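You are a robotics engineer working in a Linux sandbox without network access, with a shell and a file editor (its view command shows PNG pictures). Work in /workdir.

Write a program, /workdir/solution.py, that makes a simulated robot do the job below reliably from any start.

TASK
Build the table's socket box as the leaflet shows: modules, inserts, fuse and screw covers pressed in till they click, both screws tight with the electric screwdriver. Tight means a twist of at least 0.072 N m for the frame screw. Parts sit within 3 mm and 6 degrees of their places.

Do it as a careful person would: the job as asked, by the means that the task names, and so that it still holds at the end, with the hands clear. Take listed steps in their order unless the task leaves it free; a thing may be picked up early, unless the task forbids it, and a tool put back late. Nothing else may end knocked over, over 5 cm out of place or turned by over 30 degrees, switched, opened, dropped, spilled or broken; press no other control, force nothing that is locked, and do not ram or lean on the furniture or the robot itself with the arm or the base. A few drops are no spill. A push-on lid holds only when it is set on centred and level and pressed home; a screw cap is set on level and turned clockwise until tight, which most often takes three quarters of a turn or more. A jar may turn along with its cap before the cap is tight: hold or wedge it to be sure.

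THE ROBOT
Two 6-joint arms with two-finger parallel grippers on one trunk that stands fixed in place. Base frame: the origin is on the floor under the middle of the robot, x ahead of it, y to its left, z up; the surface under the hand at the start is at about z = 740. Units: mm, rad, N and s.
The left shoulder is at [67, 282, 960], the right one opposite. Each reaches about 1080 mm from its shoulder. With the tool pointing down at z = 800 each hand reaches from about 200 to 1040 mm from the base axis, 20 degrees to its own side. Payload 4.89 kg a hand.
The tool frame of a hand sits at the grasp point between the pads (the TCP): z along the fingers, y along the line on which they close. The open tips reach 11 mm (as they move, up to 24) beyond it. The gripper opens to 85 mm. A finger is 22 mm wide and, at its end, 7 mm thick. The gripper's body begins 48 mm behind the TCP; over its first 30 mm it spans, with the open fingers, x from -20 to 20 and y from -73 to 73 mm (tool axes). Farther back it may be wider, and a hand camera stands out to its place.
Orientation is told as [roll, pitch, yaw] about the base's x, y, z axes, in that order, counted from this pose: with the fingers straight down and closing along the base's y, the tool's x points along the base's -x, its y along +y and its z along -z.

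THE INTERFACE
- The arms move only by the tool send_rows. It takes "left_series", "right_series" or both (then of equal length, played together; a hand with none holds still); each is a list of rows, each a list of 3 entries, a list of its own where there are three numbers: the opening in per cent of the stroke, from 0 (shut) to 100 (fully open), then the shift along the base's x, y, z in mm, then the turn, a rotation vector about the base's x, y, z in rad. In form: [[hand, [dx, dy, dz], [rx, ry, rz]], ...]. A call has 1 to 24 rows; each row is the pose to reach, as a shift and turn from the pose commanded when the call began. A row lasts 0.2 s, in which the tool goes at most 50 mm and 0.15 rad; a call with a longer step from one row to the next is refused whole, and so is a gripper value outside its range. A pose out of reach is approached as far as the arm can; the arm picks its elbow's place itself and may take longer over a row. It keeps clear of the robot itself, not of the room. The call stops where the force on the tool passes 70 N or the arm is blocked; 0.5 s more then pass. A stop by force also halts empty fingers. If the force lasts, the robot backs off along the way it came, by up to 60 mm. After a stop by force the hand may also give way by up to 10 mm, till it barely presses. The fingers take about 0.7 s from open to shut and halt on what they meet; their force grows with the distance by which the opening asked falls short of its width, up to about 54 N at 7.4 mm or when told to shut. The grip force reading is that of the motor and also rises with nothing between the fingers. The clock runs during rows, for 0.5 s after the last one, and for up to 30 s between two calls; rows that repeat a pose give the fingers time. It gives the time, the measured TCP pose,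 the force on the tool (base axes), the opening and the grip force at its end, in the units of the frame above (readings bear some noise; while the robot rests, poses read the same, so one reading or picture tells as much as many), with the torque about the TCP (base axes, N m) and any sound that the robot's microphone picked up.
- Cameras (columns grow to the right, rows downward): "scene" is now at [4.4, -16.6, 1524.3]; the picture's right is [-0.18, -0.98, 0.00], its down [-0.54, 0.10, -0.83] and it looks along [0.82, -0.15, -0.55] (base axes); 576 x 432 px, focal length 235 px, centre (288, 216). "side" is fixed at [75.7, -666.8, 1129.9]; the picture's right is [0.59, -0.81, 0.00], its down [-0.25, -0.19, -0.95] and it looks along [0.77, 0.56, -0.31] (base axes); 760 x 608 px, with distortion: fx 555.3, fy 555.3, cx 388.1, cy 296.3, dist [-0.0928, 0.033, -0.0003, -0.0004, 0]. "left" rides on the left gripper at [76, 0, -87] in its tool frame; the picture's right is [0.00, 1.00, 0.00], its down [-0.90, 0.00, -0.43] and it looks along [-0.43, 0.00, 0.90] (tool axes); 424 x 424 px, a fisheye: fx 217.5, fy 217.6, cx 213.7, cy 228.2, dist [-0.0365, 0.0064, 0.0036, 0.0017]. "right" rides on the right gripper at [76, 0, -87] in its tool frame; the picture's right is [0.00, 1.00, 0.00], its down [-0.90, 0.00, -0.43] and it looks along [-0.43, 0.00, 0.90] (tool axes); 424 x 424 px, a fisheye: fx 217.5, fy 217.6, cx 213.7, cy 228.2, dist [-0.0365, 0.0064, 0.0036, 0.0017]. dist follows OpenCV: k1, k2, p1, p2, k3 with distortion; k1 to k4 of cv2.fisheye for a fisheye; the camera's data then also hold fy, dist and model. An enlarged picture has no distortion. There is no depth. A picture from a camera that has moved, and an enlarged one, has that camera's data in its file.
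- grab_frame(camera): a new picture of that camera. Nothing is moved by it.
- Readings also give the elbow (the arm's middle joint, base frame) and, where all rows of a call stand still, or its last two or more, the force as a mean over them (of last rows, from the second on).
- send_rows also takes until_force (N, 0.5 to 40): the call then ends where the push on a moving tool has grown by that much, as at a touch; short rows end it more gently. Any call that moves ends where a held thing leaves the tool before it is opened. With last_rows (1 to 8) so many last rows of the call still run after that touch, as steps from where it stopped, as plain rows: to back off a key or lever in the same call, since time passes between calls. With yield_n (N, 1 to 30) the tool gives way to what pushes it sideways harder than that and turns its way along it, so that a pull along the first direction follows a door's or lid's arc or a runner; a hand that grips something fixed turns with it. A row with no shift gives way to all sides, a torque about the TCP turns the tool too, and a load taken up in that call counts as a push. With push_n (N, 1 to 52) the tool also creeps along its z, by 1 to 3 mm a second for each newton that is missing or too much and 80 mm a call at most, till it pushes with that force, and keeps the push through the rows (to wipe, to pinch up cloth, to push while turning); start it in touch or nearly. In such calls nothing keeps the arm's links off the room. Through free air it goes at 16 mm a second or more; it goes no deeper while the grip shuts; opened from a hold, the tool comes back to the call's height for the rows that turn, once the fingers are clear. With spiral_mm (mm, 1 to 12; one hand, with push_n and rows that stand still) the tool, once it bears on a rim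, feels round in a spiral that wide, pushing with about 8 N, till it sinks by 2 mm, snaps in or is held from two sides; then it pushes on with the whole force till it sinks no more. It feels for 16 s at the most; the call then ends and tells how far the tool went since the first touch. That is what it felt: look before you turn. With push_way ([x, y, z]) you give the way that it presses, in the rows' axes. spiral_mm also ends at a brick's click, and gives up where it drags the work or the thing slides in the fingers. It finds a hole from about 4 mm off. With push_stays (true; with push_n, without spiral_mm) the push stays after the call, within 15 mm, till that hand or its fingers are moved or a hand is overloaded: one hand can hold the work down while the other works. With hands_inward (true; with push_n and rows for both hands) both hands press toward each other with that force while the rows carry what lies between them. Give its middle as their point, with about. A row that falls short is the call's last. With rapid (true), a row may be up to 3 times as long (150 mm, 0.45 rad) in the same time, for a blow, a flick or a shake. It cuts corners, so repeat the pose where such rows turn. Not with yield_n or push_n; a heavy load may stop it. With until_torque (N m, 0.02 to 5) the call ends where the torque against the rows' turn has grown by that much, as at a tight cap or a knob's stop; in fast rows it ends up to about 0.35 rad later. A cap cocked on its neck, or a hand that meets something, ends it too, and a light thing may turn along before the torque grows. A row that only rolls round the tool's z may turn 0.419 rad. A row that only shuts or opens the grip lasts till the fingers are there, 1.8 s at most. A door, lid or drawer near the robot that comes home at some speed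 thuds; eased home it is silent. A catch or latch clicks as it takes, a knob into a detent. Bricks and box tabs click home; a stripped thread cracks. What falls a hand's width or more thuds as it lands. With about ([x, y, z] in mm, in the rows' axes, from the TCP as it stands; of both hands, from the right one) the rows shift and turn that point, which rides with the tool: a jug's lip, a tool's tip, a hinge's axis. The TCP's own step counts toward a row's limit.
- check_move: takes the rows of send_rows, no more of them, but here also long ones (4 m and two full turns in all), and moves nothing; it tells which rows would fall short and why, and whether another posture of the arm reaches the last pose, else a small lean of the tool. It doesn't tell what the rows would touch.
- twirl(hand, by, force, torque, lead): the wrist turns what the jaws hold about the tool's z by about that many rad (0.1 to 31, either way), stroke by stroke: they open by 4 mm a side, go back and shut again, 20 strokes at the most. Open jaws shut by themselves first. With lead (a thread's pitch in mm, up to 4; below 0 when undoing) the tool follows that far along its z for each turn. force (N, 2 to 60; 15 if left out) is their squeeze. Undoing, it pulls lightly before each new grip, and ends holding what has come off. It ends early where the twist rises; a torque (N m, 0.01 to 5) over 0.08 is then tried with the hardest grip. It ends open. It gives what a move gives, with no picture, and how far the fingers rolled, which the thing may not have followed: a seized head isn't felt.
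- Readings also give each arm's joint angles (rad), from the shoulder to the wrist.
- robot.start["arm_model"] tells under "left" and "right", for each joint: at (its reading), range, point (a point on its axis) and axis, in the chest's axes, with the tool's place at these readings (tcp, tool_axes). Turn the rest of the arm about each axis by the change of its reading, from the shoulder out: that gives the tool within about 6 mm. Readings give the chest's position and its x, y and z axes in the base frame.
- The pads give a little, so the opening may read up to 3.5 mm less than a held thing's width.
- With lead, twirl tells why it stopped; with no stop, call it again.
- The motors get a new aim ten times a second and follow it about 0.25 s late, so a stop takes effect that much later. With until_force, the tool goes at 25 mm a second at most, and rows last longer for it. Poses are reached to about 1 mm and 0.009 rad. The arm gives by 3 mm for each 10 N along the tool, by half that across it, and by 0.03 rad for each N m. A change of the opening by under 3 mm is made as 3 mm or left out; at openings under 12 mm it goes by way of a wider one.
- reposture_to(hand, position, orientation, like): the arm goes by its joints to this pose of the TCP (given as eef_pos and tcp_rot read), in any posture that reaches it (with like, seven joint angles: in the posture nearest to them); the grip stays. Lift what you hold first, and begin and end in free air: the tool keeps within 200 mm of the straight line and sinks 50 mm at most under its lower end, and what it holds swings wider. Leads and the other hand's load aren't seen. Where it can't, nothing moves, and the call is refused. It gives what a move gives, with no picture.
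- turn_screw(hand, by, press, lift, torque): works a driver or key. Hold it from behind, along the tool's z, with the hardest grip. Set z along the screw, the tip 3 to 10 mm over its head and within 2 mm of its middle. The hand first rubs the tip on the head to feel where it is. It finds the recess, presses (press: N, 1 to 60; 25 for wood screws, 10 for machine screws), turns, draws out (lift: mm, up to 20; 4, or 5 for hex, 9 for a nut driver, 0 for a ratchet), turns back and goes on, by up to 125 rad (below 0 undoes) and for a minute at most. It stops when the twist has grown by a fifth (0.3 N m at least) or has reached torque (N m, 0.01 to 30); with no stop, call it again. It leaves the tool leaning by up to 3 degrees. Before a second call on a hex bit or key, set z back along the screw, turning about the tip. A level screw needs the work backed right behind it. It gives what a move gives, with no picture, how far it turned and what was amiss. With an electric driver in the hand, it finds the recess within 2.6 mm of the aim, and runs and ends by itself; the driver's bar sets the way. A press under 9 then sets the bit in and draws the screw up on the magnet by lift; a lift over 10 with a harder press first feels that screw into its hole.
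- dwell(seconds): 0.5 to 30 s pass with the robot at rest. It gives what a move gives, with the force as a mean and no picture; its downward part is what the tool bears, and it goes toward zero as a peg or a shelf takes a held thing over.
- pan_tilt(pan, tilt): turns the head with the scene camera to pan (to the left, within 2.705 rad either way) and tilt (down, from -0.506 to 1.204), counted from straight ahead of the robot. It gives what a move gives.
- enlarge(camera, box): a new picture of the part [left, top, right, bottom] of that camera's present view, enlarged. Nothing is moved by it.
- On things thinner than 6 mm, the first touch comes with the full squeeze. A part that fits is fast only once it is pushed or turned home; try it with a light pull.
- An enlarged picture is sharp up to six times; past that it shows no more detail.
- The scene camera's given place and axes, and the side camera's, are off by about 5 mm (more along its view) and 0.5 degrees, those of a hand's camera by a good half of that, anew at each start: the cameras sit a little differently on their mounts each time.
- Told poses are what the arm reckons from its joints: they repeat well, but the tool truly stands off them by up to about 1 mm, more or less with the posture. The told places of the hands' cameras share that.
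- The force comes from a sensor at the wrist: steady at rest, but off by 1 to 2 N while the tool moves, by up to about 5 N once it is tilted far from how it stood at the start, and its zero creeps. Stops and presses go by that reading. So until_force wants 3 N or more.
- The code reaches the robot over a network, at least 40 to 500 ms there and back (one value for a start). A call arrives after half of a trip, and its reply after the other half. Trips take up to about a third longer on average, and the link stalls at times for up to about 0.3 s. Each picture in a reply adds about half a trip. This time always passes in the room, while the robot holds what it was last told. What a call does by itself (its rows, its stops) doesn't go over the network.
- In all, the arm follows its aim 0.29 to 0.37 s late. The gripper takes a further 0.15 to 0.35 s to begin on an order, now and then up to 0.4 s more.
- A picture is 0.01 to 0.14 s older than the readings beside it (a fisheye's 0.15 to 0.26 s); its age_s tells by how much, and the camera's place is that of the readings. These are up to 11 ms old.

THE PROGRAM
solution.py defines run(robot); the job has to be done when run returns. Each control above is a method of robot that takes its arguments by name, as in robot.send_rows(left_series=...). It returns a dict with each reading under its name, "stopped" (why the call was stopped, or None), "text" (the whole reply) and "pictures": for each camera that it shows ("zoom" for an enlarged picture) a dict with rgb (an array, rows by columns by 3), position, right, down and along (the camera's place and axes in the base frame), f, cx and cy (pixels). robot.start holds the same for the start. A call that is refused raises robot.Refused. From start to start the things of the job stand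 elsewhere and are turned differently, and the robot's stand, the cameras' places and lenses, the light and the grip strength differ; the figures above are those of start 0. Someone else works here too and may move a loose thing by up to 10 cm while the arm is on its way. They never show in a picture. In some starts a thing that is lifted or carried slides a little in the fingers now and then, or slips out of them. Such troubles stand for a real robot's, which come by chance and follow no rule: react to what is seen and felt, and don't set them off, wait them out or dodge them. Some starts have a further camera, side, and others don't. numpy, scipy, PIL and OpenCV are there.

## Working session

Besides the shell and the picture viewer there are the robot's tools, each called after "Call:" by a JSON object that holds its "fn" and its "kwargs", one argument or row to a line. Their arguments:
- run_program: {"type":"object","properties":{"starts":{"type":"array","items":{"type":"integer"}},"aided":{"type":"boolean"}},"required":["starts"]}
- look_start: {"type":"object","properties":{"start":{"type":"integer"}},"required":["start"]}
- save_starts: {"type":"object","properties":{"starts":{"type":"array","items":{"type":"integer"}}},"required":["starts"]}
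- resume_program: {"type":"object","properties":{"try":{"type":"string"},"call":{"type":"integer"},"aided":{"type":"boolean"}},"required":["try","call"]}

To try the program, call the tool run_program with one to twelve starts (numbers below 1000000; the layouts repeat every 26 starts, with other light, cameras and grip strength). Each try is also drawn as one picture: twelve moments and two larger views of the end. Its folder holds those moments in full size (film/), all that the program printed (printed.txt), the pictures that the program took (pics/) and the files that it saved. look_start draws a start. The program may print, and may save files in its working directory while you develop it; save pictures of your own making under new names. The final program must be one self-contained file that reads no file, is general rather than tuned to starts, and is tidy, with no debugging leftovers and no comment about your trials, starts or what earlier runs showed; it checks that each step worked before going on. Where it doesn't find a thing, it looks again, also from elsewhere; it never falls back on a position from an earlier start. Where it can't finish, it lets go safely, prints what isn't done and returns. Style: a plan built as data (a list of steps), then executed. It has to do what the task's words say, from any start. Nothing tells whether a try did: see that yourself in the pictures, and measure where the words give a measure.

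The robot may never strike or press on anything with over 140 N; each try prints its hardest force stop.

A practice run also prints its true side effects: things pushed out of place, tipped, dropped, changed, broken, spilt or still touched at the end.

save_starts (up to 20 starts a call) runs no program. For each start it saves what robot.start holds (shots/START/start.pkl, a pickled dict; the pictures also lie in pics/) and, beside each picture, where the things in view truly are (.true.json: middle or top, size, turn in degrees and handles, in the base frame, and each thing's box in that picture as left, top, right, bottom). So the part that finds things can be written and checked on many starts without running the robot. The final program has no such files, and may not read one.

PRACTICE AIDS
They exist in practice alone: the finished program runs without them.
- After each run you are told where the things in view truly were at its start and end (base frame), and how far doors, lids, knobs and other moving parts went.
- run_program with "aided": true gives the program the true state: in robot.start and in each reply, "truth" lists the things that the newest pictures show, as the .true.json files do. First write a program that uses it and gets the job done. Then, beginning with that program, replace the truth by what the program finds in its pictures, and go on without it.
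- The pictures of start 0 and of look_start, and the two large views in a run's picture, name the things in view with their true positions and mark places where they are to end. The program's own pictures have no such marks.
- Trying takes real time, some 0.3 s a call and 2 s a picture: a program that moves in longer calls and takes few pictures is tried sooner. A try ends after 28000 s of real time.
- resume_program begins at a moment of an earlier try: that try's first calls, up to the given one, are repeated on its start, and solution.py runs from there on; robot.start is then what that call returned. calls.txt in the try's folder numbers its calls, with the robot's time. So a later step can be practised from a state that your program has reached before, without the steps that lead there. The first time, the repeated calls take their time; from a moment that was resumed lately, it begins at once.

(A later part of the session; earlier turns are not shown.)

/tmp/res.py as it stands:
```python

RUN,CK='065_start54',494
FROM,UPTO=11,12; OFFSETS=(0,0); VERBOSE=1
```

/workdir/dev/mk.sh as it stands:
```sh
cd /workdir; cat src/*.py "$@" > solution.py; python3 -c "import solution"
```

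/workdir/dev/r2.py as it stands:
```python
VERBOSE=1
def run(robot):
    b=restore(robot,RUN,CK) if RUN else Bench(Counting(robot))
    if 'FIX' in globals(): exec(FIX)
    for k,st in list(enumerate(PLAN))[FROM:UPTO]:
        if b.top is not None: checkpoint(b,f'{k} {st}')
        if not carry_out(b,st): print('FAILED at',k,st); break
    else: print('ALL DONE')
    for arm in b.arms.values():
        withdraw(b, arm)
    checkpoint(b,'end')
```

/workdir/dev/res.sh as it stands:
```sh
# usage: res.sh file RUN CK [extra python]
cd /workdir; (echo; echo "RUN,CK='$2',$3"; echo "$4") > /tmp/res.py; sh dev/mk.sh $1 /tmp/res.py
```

```bash
cd /workdir; cat src/60_grasp.py; sed -n 666,720p runs/069_start63/trace.txt | cut -c1-190; cat runs/068_start63/printed.txt
```

```text
# ----------------------------------------------------------------------------
# Choosing grasps. A part that can't be taken straight to its place is set down
# on the way, turned over or within the other arm's reach, and is taken anew
# ----------------------------------------------------------------------------

SPARE = 8.0         # how much wider than a part the fingers open to take it or to let it go
FALL = 6.0          # how high over the table a part may be let go, where the fingers can't bring it lower
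REGRASP_COST, FITTING_CARE = 1.2, 2.0


@dataclass
class Grasps:
    """Many grasps of one part: the tool's poses in the part's frame, the widths, and how poor each is."""
    tools: np.ndarray
    widths: np.ndarray
    costs: np.ndarray

    def __getitem__(self, which):
        return Grasps(self.tools[which], self.widths[which], self.costs[which])


@lru_cache(None)
def grasp_balls(width):
    return np.vstack([hand_balls(width + SPARE), hand_balls(width)[:28]])


def clear_of(shape, rows):
    """Those grasps, each a row of tool pose, width and cost, in which the open hand stays clear of the shape."""
    grasps = Grasps(*map(np.array, zip(*rows)))
    room = [(shape.boxes.distance(apply(tool, balls[:, :3])) - balls[:, 3]).min()
            for tool, balls in zip(grasps.tools, (hand_balls(width + SPARE) for width in grasps.widths))]
    return grasps[np.array(room) > 1.5]


@lru_cache(None)
def grasps_of(kind):
    """All grasps of a part. A long one that is held near an end is best held with the camera over that end."""
    rows = []
    for hold in kind.holds:
        face = np.array(list(itertools.product(*(np.arange(a, b + 0.5) for a, b in zip(hold.low, hold.high)))))
        middle, square = face.mean(0), np.cross(hold.closing, X if hold.closing[1] else Y)
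        for sign, angle in itertools.product((1, -1), np.radians(np.arange(0, 360, 15))):
            axes = tool_axes(sign * hold.closing, turn(angle * hold.closing) @ square)
            across, _, along = ((face - middle) @ axes).T
            tips = along.min() + np.arange(3, 36, 0.5)
            for aside in (0, -3.5, 3.5, -7, 7):
                beyond = np.hypot(np.maximum(np.abs(across - aside) - 7, 0), np.maximum(along - tips[:, None] + 4, 0))
                shares = (beyond < 3.6).sum(1) / hold.area
                for share in (share for share in (0.65, 0.82, 1.0) if share <= shares.max()):
                    reach = tips[np.argmax(shares >= share)] - tip_length(hold.width)
                    rows.append((pose(middle + axes @ (aside, 0, reach), axes), hold.width,
                                 hold.cost + 2 * (1 - share) ** 2 + 0.01 * abs(aside) + (axes[0, 0] * middle[0] < -20)))
    return clear_of(kind.shape, rows)


def pinches_of(thing):
    """Rough grasps of a part as it lies: from any side, the fingers shut on whatever sticks out at its middle."""
    shape, rows = thing.kind.shape, []
    for axes in thing.place[:3, :3].T @ leanings():
        across = (shape.boxes.corners() - shape.middle) @ axes[:, 1]
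        width, middle = min(2 * math.ceil(np.ptp(across) / 2), STROKE - SPARE), (across.min() + across.max()) / 2
        rows += [(pose(shape.middle + axes @ (aside, middle, depth - tip_length(width)), axes), width,
                  0.02 * width + 0.05 * abs(aside) + 1.5 / depth) for aside in (0, -4, 4, -8, 8) for depth in (2, 5, 9)]
    return clear_of(shape, rows)


def pose_costs(side, tools, balls, boxes, care=1.0):
    """How awkward each tool pose is: leaning, far off, near other things; infinite if it won't do."""
    costs, lean = np.full(tools.shape[:-2], np.inf), np.arccos(-tools[..., 2, 2].clip(-1, 1))
    fair = (lean < 1.1) & (np.abs(tools[..., 2, 1]) < 0.2)
    fair[fair] = Posture(side, shifted(tools[fair], 35 * Z)).ok
    room = clearance(side, tools[fair], balls, boxes.grown(1.0))
    posture = Posture(side, shifted(tools[fair], 35 * Z))
    limits = np.maximum(posture.stretch - MAX_STRETCH + 10, 0) / 5 + np.maximum(np.abs(posture.roll) - MAX_ROLL + 0.15, 0) * 12
    glance = np.maximum(0.75 - tools[fair][:, 2, :3] @ (0.6, 0, -0.8), 0)
    costs[fair] = np.where(room > 0.4, care * (0.5 * lean[fair] ** 2 + 2 * glance ** 2) + 0.6 / (room.clip(0, 15) + 1)
                           + 0.3 * (np.maximum(posture.stretch - 770, 0) / 38) ** 2 + limits
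                           + 0.02 * np.abs(posture.roll) + 2 * np.abs(tools[fair][:, 2, 1]), np.inf)
    return costs


def grasp_costs(side, places, grasps, boxes, care=1.0):
    """The cost of each grasp (last index) on a part at each of the places."""
    costs = np.empty(places.shape[:-2] + grasps.widths.shape)
    for width in np.unique(grasps.widths):
        which = grasps.widths == width
        tools = places[..., None, :, :] @ grasps.tools[which]
        costs[..., which] = pose_costs(side, tools, grasp_balls(width), boxes, care)
    return costs


@dataclass
class Move:
    """One arm takes a part from the source to the target, which is its goal or a stop on the way."""
    side: str
    grasp: Grasps
    source: np.ndarray
    target: np.ndarray
    arrives: bool
    cost: float
    rough: bool = False     # whether the part may turn in the fingers as they shut


def laid_along(thing, rests, yaws):
    """The axes of the thing in these ways of lying, turned by these angles from its heading."""
    way = thing.place[:3, int(abs(thing.place[2, 0]) > 0.7)]
    return [turn((math.atan2(way[1], way[0]) + yaw) * Z) @ rest for rest in rests for yaw in yaws]


def free_places(top, kind, ways, boxes):
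    """Where a thing can lie on the table with these axes, and how much room it has there."""
    cells = np.stack(np.meshgrid(*map(np.arange, top.CELLS), indexing="ij"), -1)
    ground = np.dstack([top.ORIGIN + top.CELL * cells, np.full(top.CELLS, TABLE + 5)])
    room = np.minimum(boxes.distance(ground), top.inland(ground))
    spots = ground[55:240:8, 160:600:8].reshape(-1, 3)
    places = np.array([pose(spots + (kind.height(axes) - 5) * Z, axes) for axes in ways])
    corners = kind.shape.boxes.corners().reshape(-1, 3)
    bulk = Boxes.between(corners.min(0), corners.max(0)).points(24)
    under = (apply(places, bulk)[..., :2] - top.ORIGIN) / top.CELL
    return places, look_up(room[None], 0, under[..., ::-1]).min(-1)


def better_rests(thing):
    """The ways in which the thing may be set down, so that it is no farther from upright than now."""
    rests = thing.kind.rests[:3]
    return [rest for rest in rests if rest is rests[0] or rest[2, 2] > max(thing.place[2, 2] - 0.8, -0.5)]


def stretch_for(thing, places):
    """How far an arm has to stretch for the farthest part of the thing, at each of these places."""
    points = np.abs(apply(places, thing.kind.shape.boxes.points(40))[..., :2])
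    return np.linalg.norm(points - np.abs(ARM_BASE[:2]), axis=-1).max(-1, initial=0)


def remoteness(thing, places):
    """The cost of leaving the thing at each of these places: the farther out, the fewer grasps get at it."""
    return np.maximum(stretch_for(thing, places) - 850, 0) / 60


def exposure(bench, places):
    """The cost of handling a part at each of these places: near the table's edge, it may fall off."""
    return 0.5 * (1 - bench.top.inland(places[..., :3, 3]) / BOUNCE).clip(0, 1)


def stops_on_the_way(bench, thing, *other_rests):
    """Poses in which the part may be set down: the roomiest in each square of the table."""
    ways = laid_along(thing, [*better_rests(thing), *other_rests], np.arange(12) * math.tau / 12)
    places, room = free_places(bench.top, thing.kind, ways, bench.boxes(thing))
    squares = (places[0, :, :2, 3] // (90, 110)) @ (100, 1)
    stops = []
    for square, (turned, free) in itertools.product(set(squares), zip(places, room)):
        free = np.where(squares == square, free, 0)
        stops += [turned[free.argmax()]] if free.max() > 12 else []
    return np.reshape(stops, (-1, 4, 4))


def nearest_stop(bench, arm, rank=0):
    """Where the arm can set down what it holds with the least effort; with a rank, the place that comes after so many."""
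    thing = arm.held
    stops = (stops_on_the_way(bench, thing)[:, None] @ thing.kind.alike()).reshape(-1, 4, 4)
    tools = stops @ inverse(thing.seat)
    costs = (pose_costs(arm.side, shifted(tools, 3 * Z), grasp_balls(round(arm.opening)), bench.boxes(thing))
             + np.linalg.norm(tools[:, :3, 3] - arm.tool[:3, 3], axis=1) / 1000 + remoteness(thing, stops)
             + exposure(bench, stops))
    for _ in range(rank if costs.size else 0):
        costs += 2 * (np.linalg.norm((stops - stops[costs.argmin()])[:, :2, 3], axis=1) < 90)
    if not np.isfinite(costs.min(initial=np.inf)):
        raise Trouble(f"there is no place to set the {thing.name} down")
    return stops[costs.argmin()]


def best_of_each(costs, grasps):
    """The best grasp from each of the best directions."""
    order = [k for k in np.argsort(costs) if np.isfinite(costs[k])]
    _, first = np.unique(grasps.tools[order, :3, :3].round(2).reshape(-1, 9) + 0.0, axis=0, return_index=True)
    return np.array(order, int)[np.sort(first)[:14]]


def repeats(thing, tools):
    """The cost of going for the thing once more in a way that has been tried."""
    return sum(0.6 * (np.abs(tools - tool)[..., :3, :].max(-2) < (0.2, 0.2, 0.2, 40)).all(-1) for tool in thing.tried)


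def plan_move(bench, thing, goal, fall=0.0, halt=False):
    """The first of the moves that bring the thing to its goal, or None.

    At a stop on the way, the thing may be let go `fall` mm over the table. With `halt`, it must make a stop.
    """
    kind, boxes, grasps = thing.kind, bench.boxes(thing), grasps_of(thing.kind)
    sources, goals = thing.place @ thing.alike(), goal @ thing.alike()
    taking = np.array([grasp_costs(side, sources, grasps, boxes) + grasps.costs for side in SIDES])
    taking += repeats(thing, sources[:, None] @ grasps.tools)
    giving = np.array([grasp_costs(side, goals, grasps, boxes, FITTING_CARE) + grasps.costs for side in SIDES])
    direct = giving.min(1)
    onward = direct.copy()      # for each arm and grasp, the cost from having the part in hand to the end
    if halt or (taking.min(1) + direct).min() > REGRASP_COST + 0.5:
        stops, lifts = stops_on_the_way(bench, thing), sorted({0, fall})
        bare = np.array([[pose([700, -400, TABLE + kind.height(rest) + lift], turn(yaw * Z) @ rest) for yaw in (0, 1.6, 3.1, 4.7)]
                         for rest in better_rests(thing) for lift in lifts])
        stages = [taking.min((0, 1)), *(grasp_costs("right", bare, grasps, Boxes()).min(1) + grasps.costs), direct.min(0)]
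        few = np.unique(np.concatenate([best_of_each(a + b, grasps) for a, b in itertools.combinations(stages, 2)]))
        costs = np.array([[grasp_costs(side, shifted(stops, lift * Z), grasps[few], boxes.grown(2)) + grasps.costs[few]
                           for side in SIDES] for lift in lifts])
        stops, resuming, halting = shifted(stops, fall * Z), costs[0], costs[-1]
        detour = sum(np.linalg.norm(stops[:, :3, 3] - end[:3, 3], axis=1) for end in (thing.place, goal)) / 3000
        detour += exposure(bench, stops)
        for _ in range(3 if halting.size else 0):
            from_stop = (resuming + onward[:, None, few]).min((0, 2)) + detour + REGRASP_COST
            by_stop = halting + from_stop[:, None]
            onward[:, few] = np.minimum(direct[:, few], by_stop.min(1))
        if halt and halting.size:
            onward[:], onward[:, few] = np.inf, by_stop.min(1)
    total = taking.min(1) + onward
    if not np.isfinite(total.min()):
        return None
    arm, k = np.unravel_index(total.argmin(), total.shape)
    arrives = onward[arm, k] == direct[arm, k]
    target = goals[giving[arm, :, k].argmin()] if arrives else stops[by_stop[arm, :, few.searchsorted(k)].argmin()]
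    return Move(list(SIDES)[arm], grasps[k], sources[taking[arm, :, k].argmin()], target, arrives, total.min())


def plan_tow(bench, thing):
    """A move that takes a small thing out into the open in a rough pinch, or None."""
    if thing.kind.shape.size > 100 or thing.base:
        return None
    pinches, boxes, moves = pinches_of(thing), bench.boxes(thing), []
    stops = shifted(stops_on_the_way(bench, thing, thing.place[:3, :3]), FALL * Z)
    leaving = (remoteness(thing, stops) + 2 - boxes.distance(stops[:, :3, 3]) / 35 - 0.4 * stops[:, 2, :3] @ thing.kind.rests[0][2]
               + np.linalg.norm(stops[:, :3, 3] - thing.place[:3, 3], axis=1) / 1000)
    for side in SIDES:
        taking = grasp_costs(side, thing.place, pinches, boxes) + pinches.costs + repeats(thing, thing.place @ pinches.tools)
        few = best_of_each(taking, pinches)
        costs = taking[few] + grasp_costs(side, stops, pinches[few], boxes.grown(5)) + leaving[:, None]
        if np.isfinite(costs.min(initial=np.inf)):
            stop, k = np.unravel_index(costs.argmin(), costs.shape)
            moves.append(Move(side, pinches[few[k]], thing.place, stops[stop], False, costs.min(), rough=True))
    return min(moves, key=lambda move: move.cost, default=None)
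ck 526 14 fit in the frame
      r n10 d[-179.6  300.9   -5.8] at [646.2 219.8 829.8] err [-0.24  0.3  -0.44] [-1.  8. -1.] F[0. 1. 0.] w0.0   
      r n2 d[ -7.3  12.3 -24. ] at [638.9 232.  806.4] err [-0.14  0.1   0.31] [ 3. -1.  4.] F[0. 0. 0.] w0.0 {'until_force': 9}  
  #87 inspect frame 0.88 lead 10.0 [ 0.9 -0.4 -1.2] true-est [ 0.7 -0.1  0.7] tilt 0/0
frame: r w56 0>0 c0.7
      r n1 d[0. 0. 0.] at [639.  231.9 806.4] err [-0.   -0.02  0.24] [ 2. -1.  3.] F[0. 1. 0.] w64.0   
      r n6 d[  34.2 -115.8   22.3] at [673.4 115.8 829. ] err [ 0.19 -0.35  0.51] [ 0.  3. -1.] F[-0.  1.  0.] w63.6   
      r n3 d[ -0.    0.1 -51.3] at [673.9 115.9 776.9] err [ 0.69 -0.25 -0.33] [-4.  3.  1.] F[-0.  0.  1.] w63.6 {'until_force': 9}  
  #88 confirm frame 0.86 [-0.2 -0.1 -1.3]
      r n2 d[-0.3 -0.  -1.3] at [672.8 115.8 776.3] err [-0.23 -0.26  0.38] [-4.  3.  1.] F[-0.  1.  0.] w63.6   
      r n17 d[  0.    0.  -23.6] at [673.4 115.8 757.1] err [ 0.41 -0.22  4.69] [-3.  2.  1.] F[-0.  1.  1.] w64.0 {'until_force': 4} stopped in row 15 (right hand): the force on the tool ch
      r n9 d[-0.4  0.2 -4.7] at [673.5 115.9 757.1] err [ 0.51 -0.12  4.69] [-1.  2.  1.] F[0. 1. 1.] w64.0 {'until_force': 4} stopped in row 4 (right hand): the force on the tool changed by
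  take: touched -1.2 floor 2.6 force [0. 1. 1.]
      r n2 d[-0.5  0.2  2.6] at [672.3 116.7 759.2] err [-0.73  0.64 -0.48] [ 7. -5.  1.] F[0. 1. 0.] w63.6   
      r n1 d[0. 0. 0.] at [672.3 116.6 759.4] err [-0.36  0.22 -0.04] [4. 3. 1.] F[-1.  1.  0.] w56.0   
  take: width 56.0 force [-1.  1.  0.] seat [ 0.6 -0.8  0.1]
      r n3 d[ 0.  0. 10.] at [672.5 116.4 769.1] err [-0.04 -0.05 -0.33] [-1.  4. -1.] F[ 0.  1. -2.] w56.0   
      r n6 d[109.1 -83.6  70. ] at [781.7  32.7 839.6] err [ 0.09 -0.18  0.25] [ 5.  1. -2.] F[-0.  1. -2.] w56.0   
      r n5 d[ 47.7 -36.5 -20.7] at [829.1  -3.9 818.7] err [-0.2  -0.24  0.05] [1. 1. 1.] F[ 0.  1. -2.] w56.0 {'until_force': 9}  
  #89 held 0.79 [ 1.  -0.  -1.8] 0.0 true-est [0.6 0.9 1.2] tilt 1/0
  #90 confirm housing 0.83 [-0.3 -0.4 -1.4]
  line up [-0.02  0.81 -1.75] 0.003
      r n2 d[-0.2  0.6 -1.6] at [828.7  -2.8 817.2] err [-0.35  0.27  0.19] [ 1.  2. -0.] F[-0.  1. -1.] w56.0   
  #91 held 0.78 [-0.1  0.  -0.1] 0.0 true-est [1.1 0.7 0.5] tilt 1/0
  #92 confirm housing 0.84 [-0.3  0.  -1.2]
  line up [ 0.14 -0.38 -0.13] 0.003
      r n2 d[-0.2 -0.1  0.1] at [828.7  -2.9 817.2] err [-0.07  0.27  0.1 ] [1. 3. 1.] F[-0.  1. -1.] w56.0   
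      r n13 d[  0.    0.  -17.5] at [828.8  -3.2 799.9] err [ 0.04 -0.08  0.28] [4. 0. 0.] F[-0.  1. -1.] w56.0 {'until_force': 4.0}  
  in: touched False sunk 11.0 of 11.4 force [-0.  1. -1.] 
      r n1 d[0. 0. 0.] at [828.7  -3.1 799.9] err [-0.06  0.04  0.23] [-5.  0.  0.] F[-0.  1.  0.] w64.4   
      r n4 d[ 0.  0. 24.] at [828.7  -3.2 824.2] err [-0.05 -0.07  0.53] [-4.  0.  0.] F[ 0.  1. -0.] w64.4   
      r n17 d[-368.7 -446.9  226.2] at [ 460.1 -449.8 1049.5] err [ 0.1  0.2 -0.5] [-3.  2.  1.] F[0. 1. 0.] w64.4   
      l n12 d[ 359.4 -219.7 -209. ] at [819.6 229.7 840.7] err [ 0.16 -0.59 -0.27] [-2.  0. -3.] F[ 0. -0. -1.] w0.0   
      l n3 d[ 18.8 -11.4 -19.4] at [837.9 218.7 822. ] err [-0.4  -0.06  0.47] [-2.  2.  0.] F[ 0. -0. -0.] w0.0 {'until_force': 9}  
      l n10 d[  0.   0. -13.] at [837.6 218.8 814.9] err [-0.63  0.05  6.3 ] [-2.  2.  0.] F[ 0. -0.  0.] w0.0 {'until_force': 4.0} stopped in row 8 (left hand): the force on the tool change
      l n5 d[0. 0. 0.] at [837.6 218.8 814.8] err [ 0.   0.  -0.1] [-0. -4. -1.] F[-6.  1. 20.] w0.0 {'push_n': 20, 'push_way': [0, 0, -1]}  
  press left lean 0: first 0.4, at 20 N 0.3 [-6.  1. 20.] 
      l n2 d[ 0.7 -0.   6.7] at [838.  218.7 814.9] err [-0.3  -0.06 -6.63] [-2.  2. -1.] F[-4.  0.  8.] w0.0   
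      l n2 d[0.3 0.1 6.6] at [839.5 218.9 817.2] err [ 1.2   0.14 -4.33] [-2.  2. -1.] F[ 1. -0. -0.] w0.0   
      l n2 d[-1.2 -0.1  4.3] at [838.4 218.9 821.9] err [0.1  0.14 0.37] [6. 1. 0.] F[ 1. -1. -1.] w0.0   
      r n1 d[0. 0. 0.] at [ 460.3 -449.7 1049.7] err [ 0.28  0.27 -0.22] [-3.  2.  3.] F[ 0.  1. -0.] w0.0   
      l n14 d[-378.4  231.2  228.3] at [ 459.7  449.2 1050. ] err [-0.3 -0.8  0. ] [-2. -5. -2.] F[ 1. -1. -0.] w0.0   
      r n13 d[ 347.7  318.3 -210.2] at [ 807.1 -131.2  839. ] err [-0.7   0.41 -0.69] [-5.  2.  1.] F[0. 1. 0.] w0.0   
      r n3 d[ 16.2  14.6 -18.1] at [ 824.1 -116.5  821.4] err [ 0.27  0.43 -0.13] [-3.  2. -1.] F[-0.  0.  0.] w0.0 {'until_force': 9}  
      r n10 d[  0.    0.  -13.2] at [ 823.8 -116.7  813.9] err [-0.08  0.16  5.59] [-3.  2. -1.] F[-0.  1.  0.] w0.0 {'until_force': 4.0} stopped in row 8 (right hand): the force on the tool
      r n5 d[0. 0. 0.] at [ 823.8 -116.7  813.8] err [ 0.   0.  -0.1] [-0. -2. -0.] F[-6. -1. 21.] w0.0 {'push_n': 20, 'push_way': [0, 0, -1]}  
  press right lean 0: first -0.4, at 20 N -0.5 [-6. -1. 21.] 
      r n2 d[ 0.  -0.2  7.7] at [ 823.9 -116.9  813.8] err [ 0.07  0.03 -7.73] [ 4.  0. -1.] F[-2.  0.  6.] w0.0   
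      r n2 d[-0.1 -0.   7.7] at [ 823.7 -117.2  818.8] err [-0.13 -0.27 -2.73] [-5.  0.  8.] F[ 0.  0. -0.] w0.0   
      r n2 d[0.1 0.3 2.7] at [ 824.  -117.3  821.4] err [ 0.17 -0.37 -0.13] [ 5.  2. -1.] F[ 0.  0. -0.] w0.0   
      r n4 d[ 0.  0. 30.] at [ 824.3 -117.2  851.3] err [ 0.38 -0.08 -0.16] [ 2.  1. -0.] F[ 0.  1. -1.] w0.0   
      r n14 d[-364.  -332.9  198.6] at [ 460.  -449.6 1049.8] err [ 0.   0.4 -0.2] [-2. -2. -0.] F[ 0.  1. -0.] w0.0   
      l n2 d[0. 0. 0.] at [ 459.3  450.2 1050. ] err [-0.6   0.47  0.  ] [-1. -2. -1.] F[ 1. -1. -1.] w0.0   
ck 573 end
fit in the frame: the frame does not go home
fit in the frame: the frame does not go home
fit in the frame: the frame does not go home
fit in the frame: the frame does not go home
fit in the frame: the frame does not go home
fit in the frame: the frame does not go home
Not done: fit in the frame; put in the screw 1; put in the screw 2; tighten the screw 1; tighten the screw 2; put in the driver; fit in the cover 1; fit in the cover 2
```

```bash
cd /workdir; cat src/20_robot.py
```

```text
# ----------------------------------------------------------------------------
# The robot: kinematics, body, motion and cameras
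# ----------------------------------------------------------------------------

SIDES = {"right": 1.0, "left": -1.0}
ARM_BASE = np.array([60.0, -420.0, 960.0])      # of the right arm; the left is its mirror image
UPPER_ARM, FOREARM, SIDE_STEP, WRIST_LINK, TOOL_LENGTH = 425.0, 392.0, 134.0, 100.0, 242.0
MAX_STRETCH, MAX_ROLL = 808.0, 2.95
STROKE, PAD_HALF = 85.0, 11.0


def tip_length(opening):
    """How far the finger tips reach beyond the TCP at this opening."""
    return math.sqrt(57.15 ** 2 - (opening / 2 - 5.5) ** 2) - 32.3


class Posture:
    """The arm's posture for one or many tool poses, elbow up and wrist ahead."""

    def __init__(self, side, tools):
        flip = np.array([1, SIDES[side], 1])
        pointing, back = tools[..., :3, 2] * flip, tools[..., :3, 0] * flip
        wrist = tools[..., :3, 3] * flip - TOOL_LENGTH * pointing - ARM_BASE
        radius = np.maximum(np.hypot(wrist[..., 0], wrist[..., 1]), SIDE_STEP + 1)
        swing = np.arctan2(wrist[..., 1], wrist[..., 0]) - np.arcsin(SIDE_STEP / radius)
        ahead, inward = heading(swing), heading(swing + math.pi / 2)
        link = unit(np.cross(pointing, inward))
        knuckle = wrist - WRIST_LINK * link
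        out, up = (knuckle * ahead).sum(-1), knuckle[..., 2]
        self.stretch = np.hypot(out, up)
        cosine = (UPPER_ARM ** 2 + self.stretch ** 2 - FOREARM ** 2) / (2 * UPPER_ARM * self.stretch)
        lift = np.arctan2(up, out) + np.arccos(np.clip(cosine, -1, 1))
        elbow = UPPER_ARM * (np.cos(lift)[..., None] * ahead + np.sin(lift)[..., None] * Z)
        self.roll = np.arctan2(-(back * np.cross(pointing, link)).sum(-1), -(back * link).sum(-1))
        pitch = np.arctan2(link[..., 2], (link * ahead).sum(-1))
        self.ok = ((self.stretch < MAX_STRETCH) & (out > 180) & (np.abs(self.roll) < MAX_ROLL)
                   & (np.abs((pointing * inward).sum(-1)) < 0.9) & (pitch > -1.1) & (pitch < 1.5))
        forearm_end = knuckle - SIDE_STEP * inward
        joints = [wrist, wrist - 30 * pointing, wrist - 50 * link, knuckle + 25 * inward,
                  knuckle - 20 * inward, knuckle - 75 * inward]
        joints += [forearm_end + (elbow - forearm_end) * k for k in (0, 0.12, 0.24, 0.36, 0.5)]
        self.centres = (np.stack(joints, -2) + ARM_BASE) * flip
        self.radii = np.array([45, 45, 45, 50, 50, 50, 52, 50, 50, 50, 50.0])


def rolled_tools(side, positions, pointings, rolls):
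    """Tool poses from their places, the way they point and the last joint's angle."""
    pointings = unit(pointings)
    tools = pose(positions, tool_axes(np.cross(pointings, X + 0.3 * Z), pointings))
    extra = (rolls - Posture(side, tools).roll) * SIDES[side]
    return tools @ pose(axes=turn(extra[..., None] * Z))


@lru_cache(None)
def hand_balls(opening):
    """The gripper as balls (x, y, z, radius) in the tool frame; the first 28 are the pads."""
    half, tip, balls = opening / 2, tip_length(opening), []
    for sign in (-1, 1):
        for y in (half + 1.5, half + 5.5):
            balls += [(x, sign * y, tip - 1.5, 1.5) for x in (-9.9, 0, 9.9)]
            balls += [(x, sign * y, tip - z, 1.5) for x in (-9.9, 9.9) for z in (10, 20)]
    crank = 0.56 - math.asin((half - 5.5) / 57.15)
    coupler = np.linspace((half + 25.5, tip - 51), (30.6 + 31.8 * math.cos(crank), 31.8 * math.sin(crank) - 83.3), 5)
    for sign in (-1, 1):
        balls += [(x, sign * (half + 8), tip - z, 5) for x in (-5, 5) for z in (11, 21, 31)]
        balls += [(x, sign * (half + 7.5), tip - 44.5, 8) for x in (-13, 0, 13)]
        balls += [(x, sign * y, z, 10) for x in (-7, 7) for y, z in coupler]
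    balls += [(0, 0, -72, 24), (0, -24, -80, 22), (0, 24, -80, 22), (-42, 0, -98, 21)]
    balls += [(0, 0, z, 42) for z in (-128, -160, -195)]
    balls += [(82, 0, -98, 23), (52, 0, -113, 12)]
    return np.array(balls, float)


@dataclass
class Picture:
    """An undistorted picture; `place` is the camera's pose (x right, y down, z along)."""
    rgb: np.ndarray
    place: np.ndarray
    f: float
    centre: np.ndarray
    tool: np.ndarray = None         # the pose and opening of the hand that took it
    opening: float = STROKE
    table: np.ndarray = None        # the table's colour as this camera sees it
    cache: dict = field(default_factory=dict)

    @property
    def eye(self):
        return self.place[:3, 3]

    def project(self, points):
        local = (np.asarray(points, float) - self.eye) @ self.place[:3, :3]
        return self.f * local[..., :2] / np.maximum(local[..., 2:], 1.0) + self.centre

    def inside(self, pixels, border=3):
        size = np.array(self.rgb.shape[1::-1])
        return ((pixels >= border) & (pixels < size - 1 - border)).all(-1)

    def scale(self, point):
        """Pixels to the millimetre at this point."""
        return self.f / max((point - self.eye) @ self.place[:3, 2], 1.0)


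def ask(robot, control, **arguments):
    try:
        return getattr(robot, control)(**arguments)
    except robot.Refused as refusal:
        raise Trouble(f"{control} was refused ({refusal})") from None


def camera_place(data):
    axes = np.stack([data["right"], data["down"], data["along"]], 1)
    return pose(data["position"], Rotation.from_matrix(axes).as_matrix())


class Arm:
    """One arm, with its gripper and its camera."""

    def __init__(self, robot, side):
        self.robot, self.side = robot, side
        self.lens = robot.start["pictures"][side]
        self.asked_opening = STROKE
        self.heard = ""
        self._read(robot.start)
        self.aim, self.readings = self.tool, 1
        self.mount = inverse(self.tool) @ camera_place(self.lens)
        self.camera_fix = np.eye(4)         # from the told to the true place of the camera
        self.table = None                   # the table's colour as this camera sees it
        self.held = None                    # the thing between the fingers

    @property
    def place(self):
        return self.tool

    def _read(self, reply):
        get = lambda name: reply[f"{self.side}_{name}"]
        self.tool = pose(get("eef_pos"), Rotation.from_euler("xyz", get("tcp_rot")).as_matrix() @ DOWN)
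        self.force, self.torque = np.array(get("wrist_force")), np.array(get("wrist_torque"))
        self.opening = get("grip_width")
        self.stopped = reply["stopped"]
        self.text = reply["text"]  # dev
        self.heard += "".join(line for line in reply["text"].split("\n") if line.startswith("heard"))

    def send(self, tools, **options):
        """Plays these tool poses as rows; False if the call was stopped."""
        while len(tools):
            part, tools = tools[:20], tools[20:]
            rows = [[round(100 * self.asked_opening / STROKE, 2),
                     (t[:3, 3] - self.aim[:3, 3]).round(3).tolist(),
                     turn_vector(t[:3, :3] @ self.aim[:3, :3].T).round(5).tolist()] for t in part]
            self._read(ask(self.robot, "send_rows", **{f"{self.side}_series": rows}, **options))
            trace(self, part[-1], rows, options)
            # The commanded pose isn't told: the readings since the last stop are averaged for it.
            distance, angle = gap(part[-1], self.tool)
            lost = self.stopped or "push_n" in options or distance > 2.5 or angle > 0.03
            self.readings = 1 if lost else min(self.readings + 1, 6)
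            self.aim = between(part[-1], self.tool, 1 / self.readings)
            if self.stopped and (self.held or "left the tool" not in self.stopped):
                return False
            if self.stopped:        # the hand has only come clear of a thing, and goes on
                tools = [*part[np.argmin([np.dot(gap(t, self.tool), (1, 300)) for t in part]):], *tools]
        return True

    def line(self, goal, step=30.0, **options):
        """Moves straight to the goal, by rows of at most `step` mm."""
        distance, angle = gap(goal, self.aim)
        count = max(1, math.ceil(distance / step), math.ceil(angle / 0.12))
        return self.send([between(self.aim, goal, (k + 1) / count) for k in range(count)] + [goal], **options)

    def reach(self, goal, step=10.0):
        """Moves straight to the goal, also out of a push, in which the arm has given way."""
        for _ in range(10):
            if not self.line(goal, step):
                break
            if gap(goal, self.tool)[0] < 2.5:
                return
        raise Trouble(f"the {self.side} arm did not get through ({self.stopped})")

    def rise(self, height, step=10.0):
        self.reach(shifted(self.aim, height * Z), step)

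    def feel(self, depth, step=1.5, force=4.0):
        """Goes gently down by `depth` mm; True if it touched something on the way."""
        return not self.line(shifted(self.aim, -depth * Z), step, until_force=force)

    def touch(self, depth, step=1.5, force=3.0):
        """The tool's height where it meets something within `depth` mm, felt till that repeats; else None."""
        goal, lowest = shifted(self.aim, -depth * Z), np.inf
        while not self.line(goal, step, until_force=force) or self.tool[2, 3] > goal[2, 3] + 2.5:
            if self.tool[2, 3] > lowest - 0.5:
                return min(lowest, self.tool[2, 3])
            lowest, step = self.tool[2, 3], 0.6
        return None

    def push(self, force, rows=5, **options):
        """Presses straight down with this force."""
        self.send([self.aim] * rows, push_n=force, push_way=[0, 0, -1], **options)

    def grip(self, opening):
        """Opens or shuts the fingers, and gives the width that they come to."""
        self.asked_opening = float(np.clip(opening, 0, STROKE))
        self.send([self.aim])
        return self.opening

    def camera(self, tool):
        return tool @ self.mount @ self.camera_fix

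    def photo(self, point, radius):
        """An enlarged picture of the ball with this radius round the point."""
        local = point_of(inverse(self.camera(self.tool)), point)
        angle = math.atan2(math.hypot(*local[:2]), local[2])
        half = np.clip(self.lens["f"] * math.atan(radius / np.linalg.norm(local)), 36, 110)
        away = min(self.lens["f"] * angle * (1 - 0.035 * angle ** 2), 215 - 1.3 * half)
        spot = away * unit(local[:2]) + [self.lens["cx"], self.lens["cy"]]
        spot = np.clip(spot, half, np.array(self.lens["rgb"].shape[1::-1]) - half)
        box = [int(v) for v in (*(spot - half), *(spot + half))]
        data = ask(self.robot, "enlarge", camera=self.side, box=box)["pictures"]["zoom"]
        return Picture(np.asarray(data["rgb"]), self.camera(self.tool), data["f"],
                       np.array([data["cx"], data["cy"]]) - 0.5, self.tool, self.opening, self.table)


class Head:
    """The head's camera, which is never turned."""

    def __init__(self, robot):
        self.robot, lens = robot, robot.start["pictures"]["scene"]
        self.whole = Picture(np.asarray(lens["rgb"]), camera_place(lens), lens["f"], np.array([lens["cx"], lens["cy"]]))

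    def photo(self, point, arm):
        """An enlarged picture of what lies round the point, where this arm works."""
        half = np.array([44, 33])
        spot = np.clip(self.whole.project(point), half, self.whole.rgb.shape[1::-1] - half)
        box = [int(v) for v in (*(spot - half), *(spot + half))]
        data = ask(self.robot, "enlarge", camera="scene", box=box)["pictures"]["zoom"]
        rgb = np.asarray(data["rgb"])
        return Picture(rgb, camera_place(data), data["f"], np.array([data["cx"], data["cy"]]) - 0.5,
                       arm.tool, arm.opening, np.median(rgb[::4, ::4], (0, 1)) + 3)
```

```bash
cd /workdir; sh dev/res.sh dev/r2.py 069_start63 573 "FROM,UPTO=14,15; OFFSETS=(0,0,60); VERBOSE=1
FIX='''
for a in b.arms.values():
    a._read(robot.start); a.aim=a.tool; a.asked_opening=a.opening
b['frame'].seat=pose((0,0,29.5))
b.arms['left'].robot.n=571
'''"; tail -8 solution.py
```

```text
RUN,CK='069_start63',573
FROM,UPTO=14,15; OFFSETS=(0,0,60); VERBOSE=1
FIX='''
for a in b.arms.values():
    a._read(robot.start); a.aim=a.tool; a.asked_opening=a.opening
b['frame'].seat=pose((0,0,29.5))
b.arms['left'].robot.n=571
'''
```

Call:
{"fn": "resume_program", "kwargs": {
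  "try": "runs/068_start63",
  "call": 571,
  "aided": true
}}

```text
start 63: the program ran to its end; ended at 1330 s after 102 calls; force stops 0; side effects: none; picture: runs/071_start63/film.png
truly, at the start (base frame, mm): socket box housing middle [831.0, 51.0, 760.0], turned -92.0 degrees; power inlet middle [995.0, -2.0, 753.0], turned -53.0 degrees; cable grommet middle [662.0, -221.0, 753.0], turned 67.0 degrees; trim frame middle [675.0, 171.0, 745.0], turned 89.0 degrees; switch module middle [965.0, 292.0, 763.0], turned 137.0 degrees; mains module middle [834.0, 276.0, 762.0], turned 95.0 degrees; mains module middle [998.0, 188.0, 762.0], turned 70.0 degrees; charger module middle [927.0, 488.0, 762.0], turned -50.0 degrees; grey jack carrier middle [739.0, 447.0, 762.0], turned -51.0 degrees; beige jack carrier middle [851.0, 367.0, 762.0], turned -85.0 degrees; blue network insert middle [822.0, -369.0, 747.0], turned 34.0 degrees; yellow network insert middle [922.0, -121.0, 747.0], turned -80.0 degrees; purple video insert middle [772.0, -269.0, 747.0], turned 21.0 degrees; green audio insert middle [722.0, -71.0, 747.0], turned -39.0 degrees; fuse carrier middle [744.0, -329.0, 746.0], turned -92.0 degrees; frame screw middle [627.0, -117.0, 744.0], turned -164.0 degrees
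truly, at the end (base frame, mm): socket box housing middle [830.0, 49.0, 760.0], turned -93.0 degrees; power inlet middle [838.0, 222.0, 767.0], turned 87.0 degrees; cable grommet middle [821.0, -124.0, 767.0], turned -93.0 degrees; trim frame middle [829.0, 49.0, 785.0], turned 87.0 degrees; switch module middle [836.0, 172.0, 772.0], turned -93.0 degrees; mains module middle [831.0, 74.0, 770.0], turned 87.0 degrees; mains module middle [834.0, 123.0, 770.0], turned 87.0 degrees; charger module middle [829.0, 25.0, 770.0], turned -93.0 degrees; grey jack carrier middle [826.0, -24.0, 770.0], turned -93.0 degrees; beige jack carrier middle [824.0, -73.0, 770.0], turned -93.0 degrees; blue network insert middle [827.0, -14.0, 782.0], turned 87.0 degrees; yellow network insert middle [826.0, -35.0, 782.0], turned 87.0 degrees; purple video insert middle [824.0, -63.0, 782.0], turned 87.0 degrees; green audio insert middle [823.0, -83.0, 782.0], turned -94.0 degrees; fuse carrier middle [836.0, 161.0, 784.0], turned -153.0 degrees; frame screw middle [627.0, -118.0, 743.0], turned -107.0 degrees
  press left lean 0: first 13.5, at 0 N 13.5 [ 1. -0.  1.] 
fit in the frame: the frame does not go home
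relocate frame 895 > 786 at [702.  56.] cost 41 []
frame: r w56 0>0 c0.5
frame: r w56 0>0 c0.7
  #4 held 0.80 [ 0.6  0.1 -1.5] 0.1 true-est [0.4 0.  2. ] tilt 0/0
  in: touched True sunk -0.6 of 11.5 force [ 0. -0. -0.] 
  push 0: sunk -0.4 moved [ 0.4  0.  -0.3]  
  push 3: sunk 9.9 moved [ -1.   -1.5 -11.5]  it sank and bears again, or i 
  push 3: sunk 11.8 moved [-2.2 -0.1 -1.4]  
  press left lean 0: first 0.8, at 20 N 0.7 [-5.  1. 20.] 
  press right lean 0: first -0.3, at 20 N -0.4 [-6. -1. 19.] 
ALL DONE
```

View /workdir/runs/071_start63/film.png

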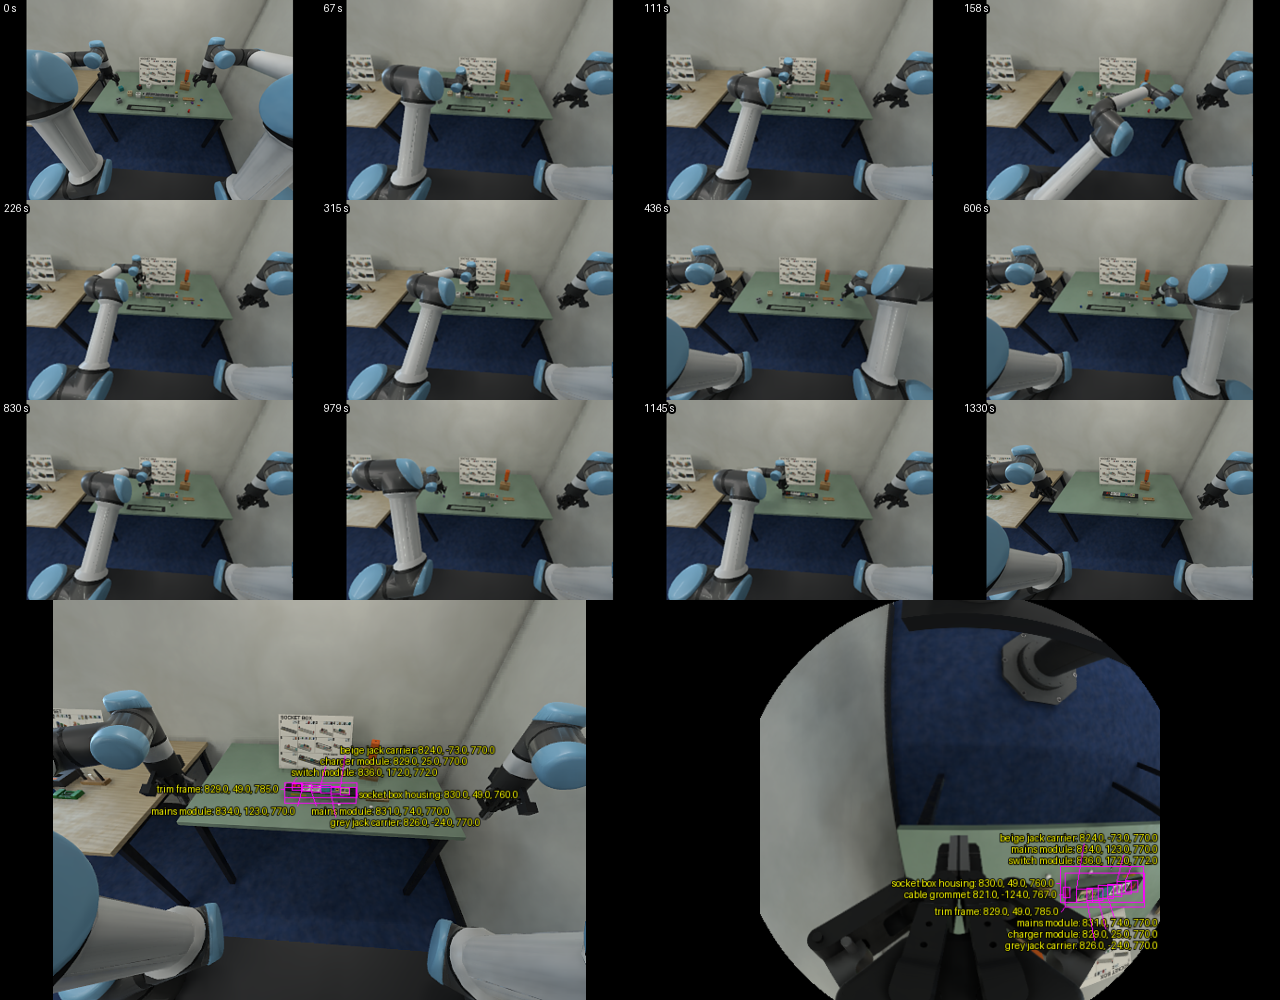

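```bash
cd /workdir; grep -v '^      ' runs/071_start63/trace.txt | cut -c1-170
```

```text
ck 571 14 fit in the frame
  press left lean 0: first 13.5, at 0 N 13.5 [ 1. -0.  1.] 
relocate frame 895 > 786 at [702.  56.] cost 41 []
frame: r w56 0>0 c0.5
  #0 confirm frame 0.90 [ 0.9 -0.7 -2.6]
  take: touched None floor 45.9 force [0. 0. 0.]
  take: width 56.0 force [ 0.  1. -0.] seat [0.3 0.3 0.4]
  #1 held 0.77 [ 0.  -0.1  0. ] -0.1 true-est [ 0.1 -1.5  2.5] tilt 2/0
  set down True -1.2
  #2 inspect frame 0.91 lead 10.0 [ 0.6 -2.  -1. ] true-est [-0.   1.   0.5] tilt 0/0
frame: r w56 0>0 c0.7
  #3 confirm frame 0.85 [-0.4  0.5 -1.3]
  take: touched -1.4 floor 2.6 force [0. 0. 0.]
  take: width 56.0 force [-0.  1. -0.] seat [ 0.3  0.5 -0.2]
  #4 held 0.80 [ 0.6  0.1 -1.5] 0.1 true-est [0.4 0.  2. ] tilt 0/0
  #5 confirm housing 0.85 [ 0.9  0.2 -1.3]
  line up [ 1.26  0.91 -1.87] 0.006
  #6 held 0.80 [ 0.   0.1 -0.2] -0.1 true-est [-0.2  0.2  0.9] tilt 0/0
  #7 confirm housing 0.85 [-0.2 -0.2 -1.7]
  line up [ 0.53 -0.06 -0.25] 0.005
  in: touched True sunk -0.6 of 11.5 force [ 0. -0. -0.] 
  push 0: sunk -0.4 moved [ 0.4  0.  -0.3]  
  push 3: sunk 9.9 moved [ -1.   -1.5 -11.5]  it sank and bears again, or i 
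  push 3: sunk 11.8 moved [-2.2 -0.1 -1.4]  
  press left lean 0: first 0.8, at 20 N 0.7 [-5.  1. 20.] 
  press right lean 0: first -0.3, at 20 N -0.4 [-6. -1. 19.] 
ck 673 end
```

```bash
cd /workdir; sh dev/res.sh dev/r2.py '' 0 "FROM,UPTO=0,22; OFFSETS=(0,0,60,-60); VERBOSE=0"; tail -3 solution.py
```

```text
RUN,CK='',0
FROM,UPTO=0,22; OFFSETS=(0,0,60,-60); VERBOSE=0
```

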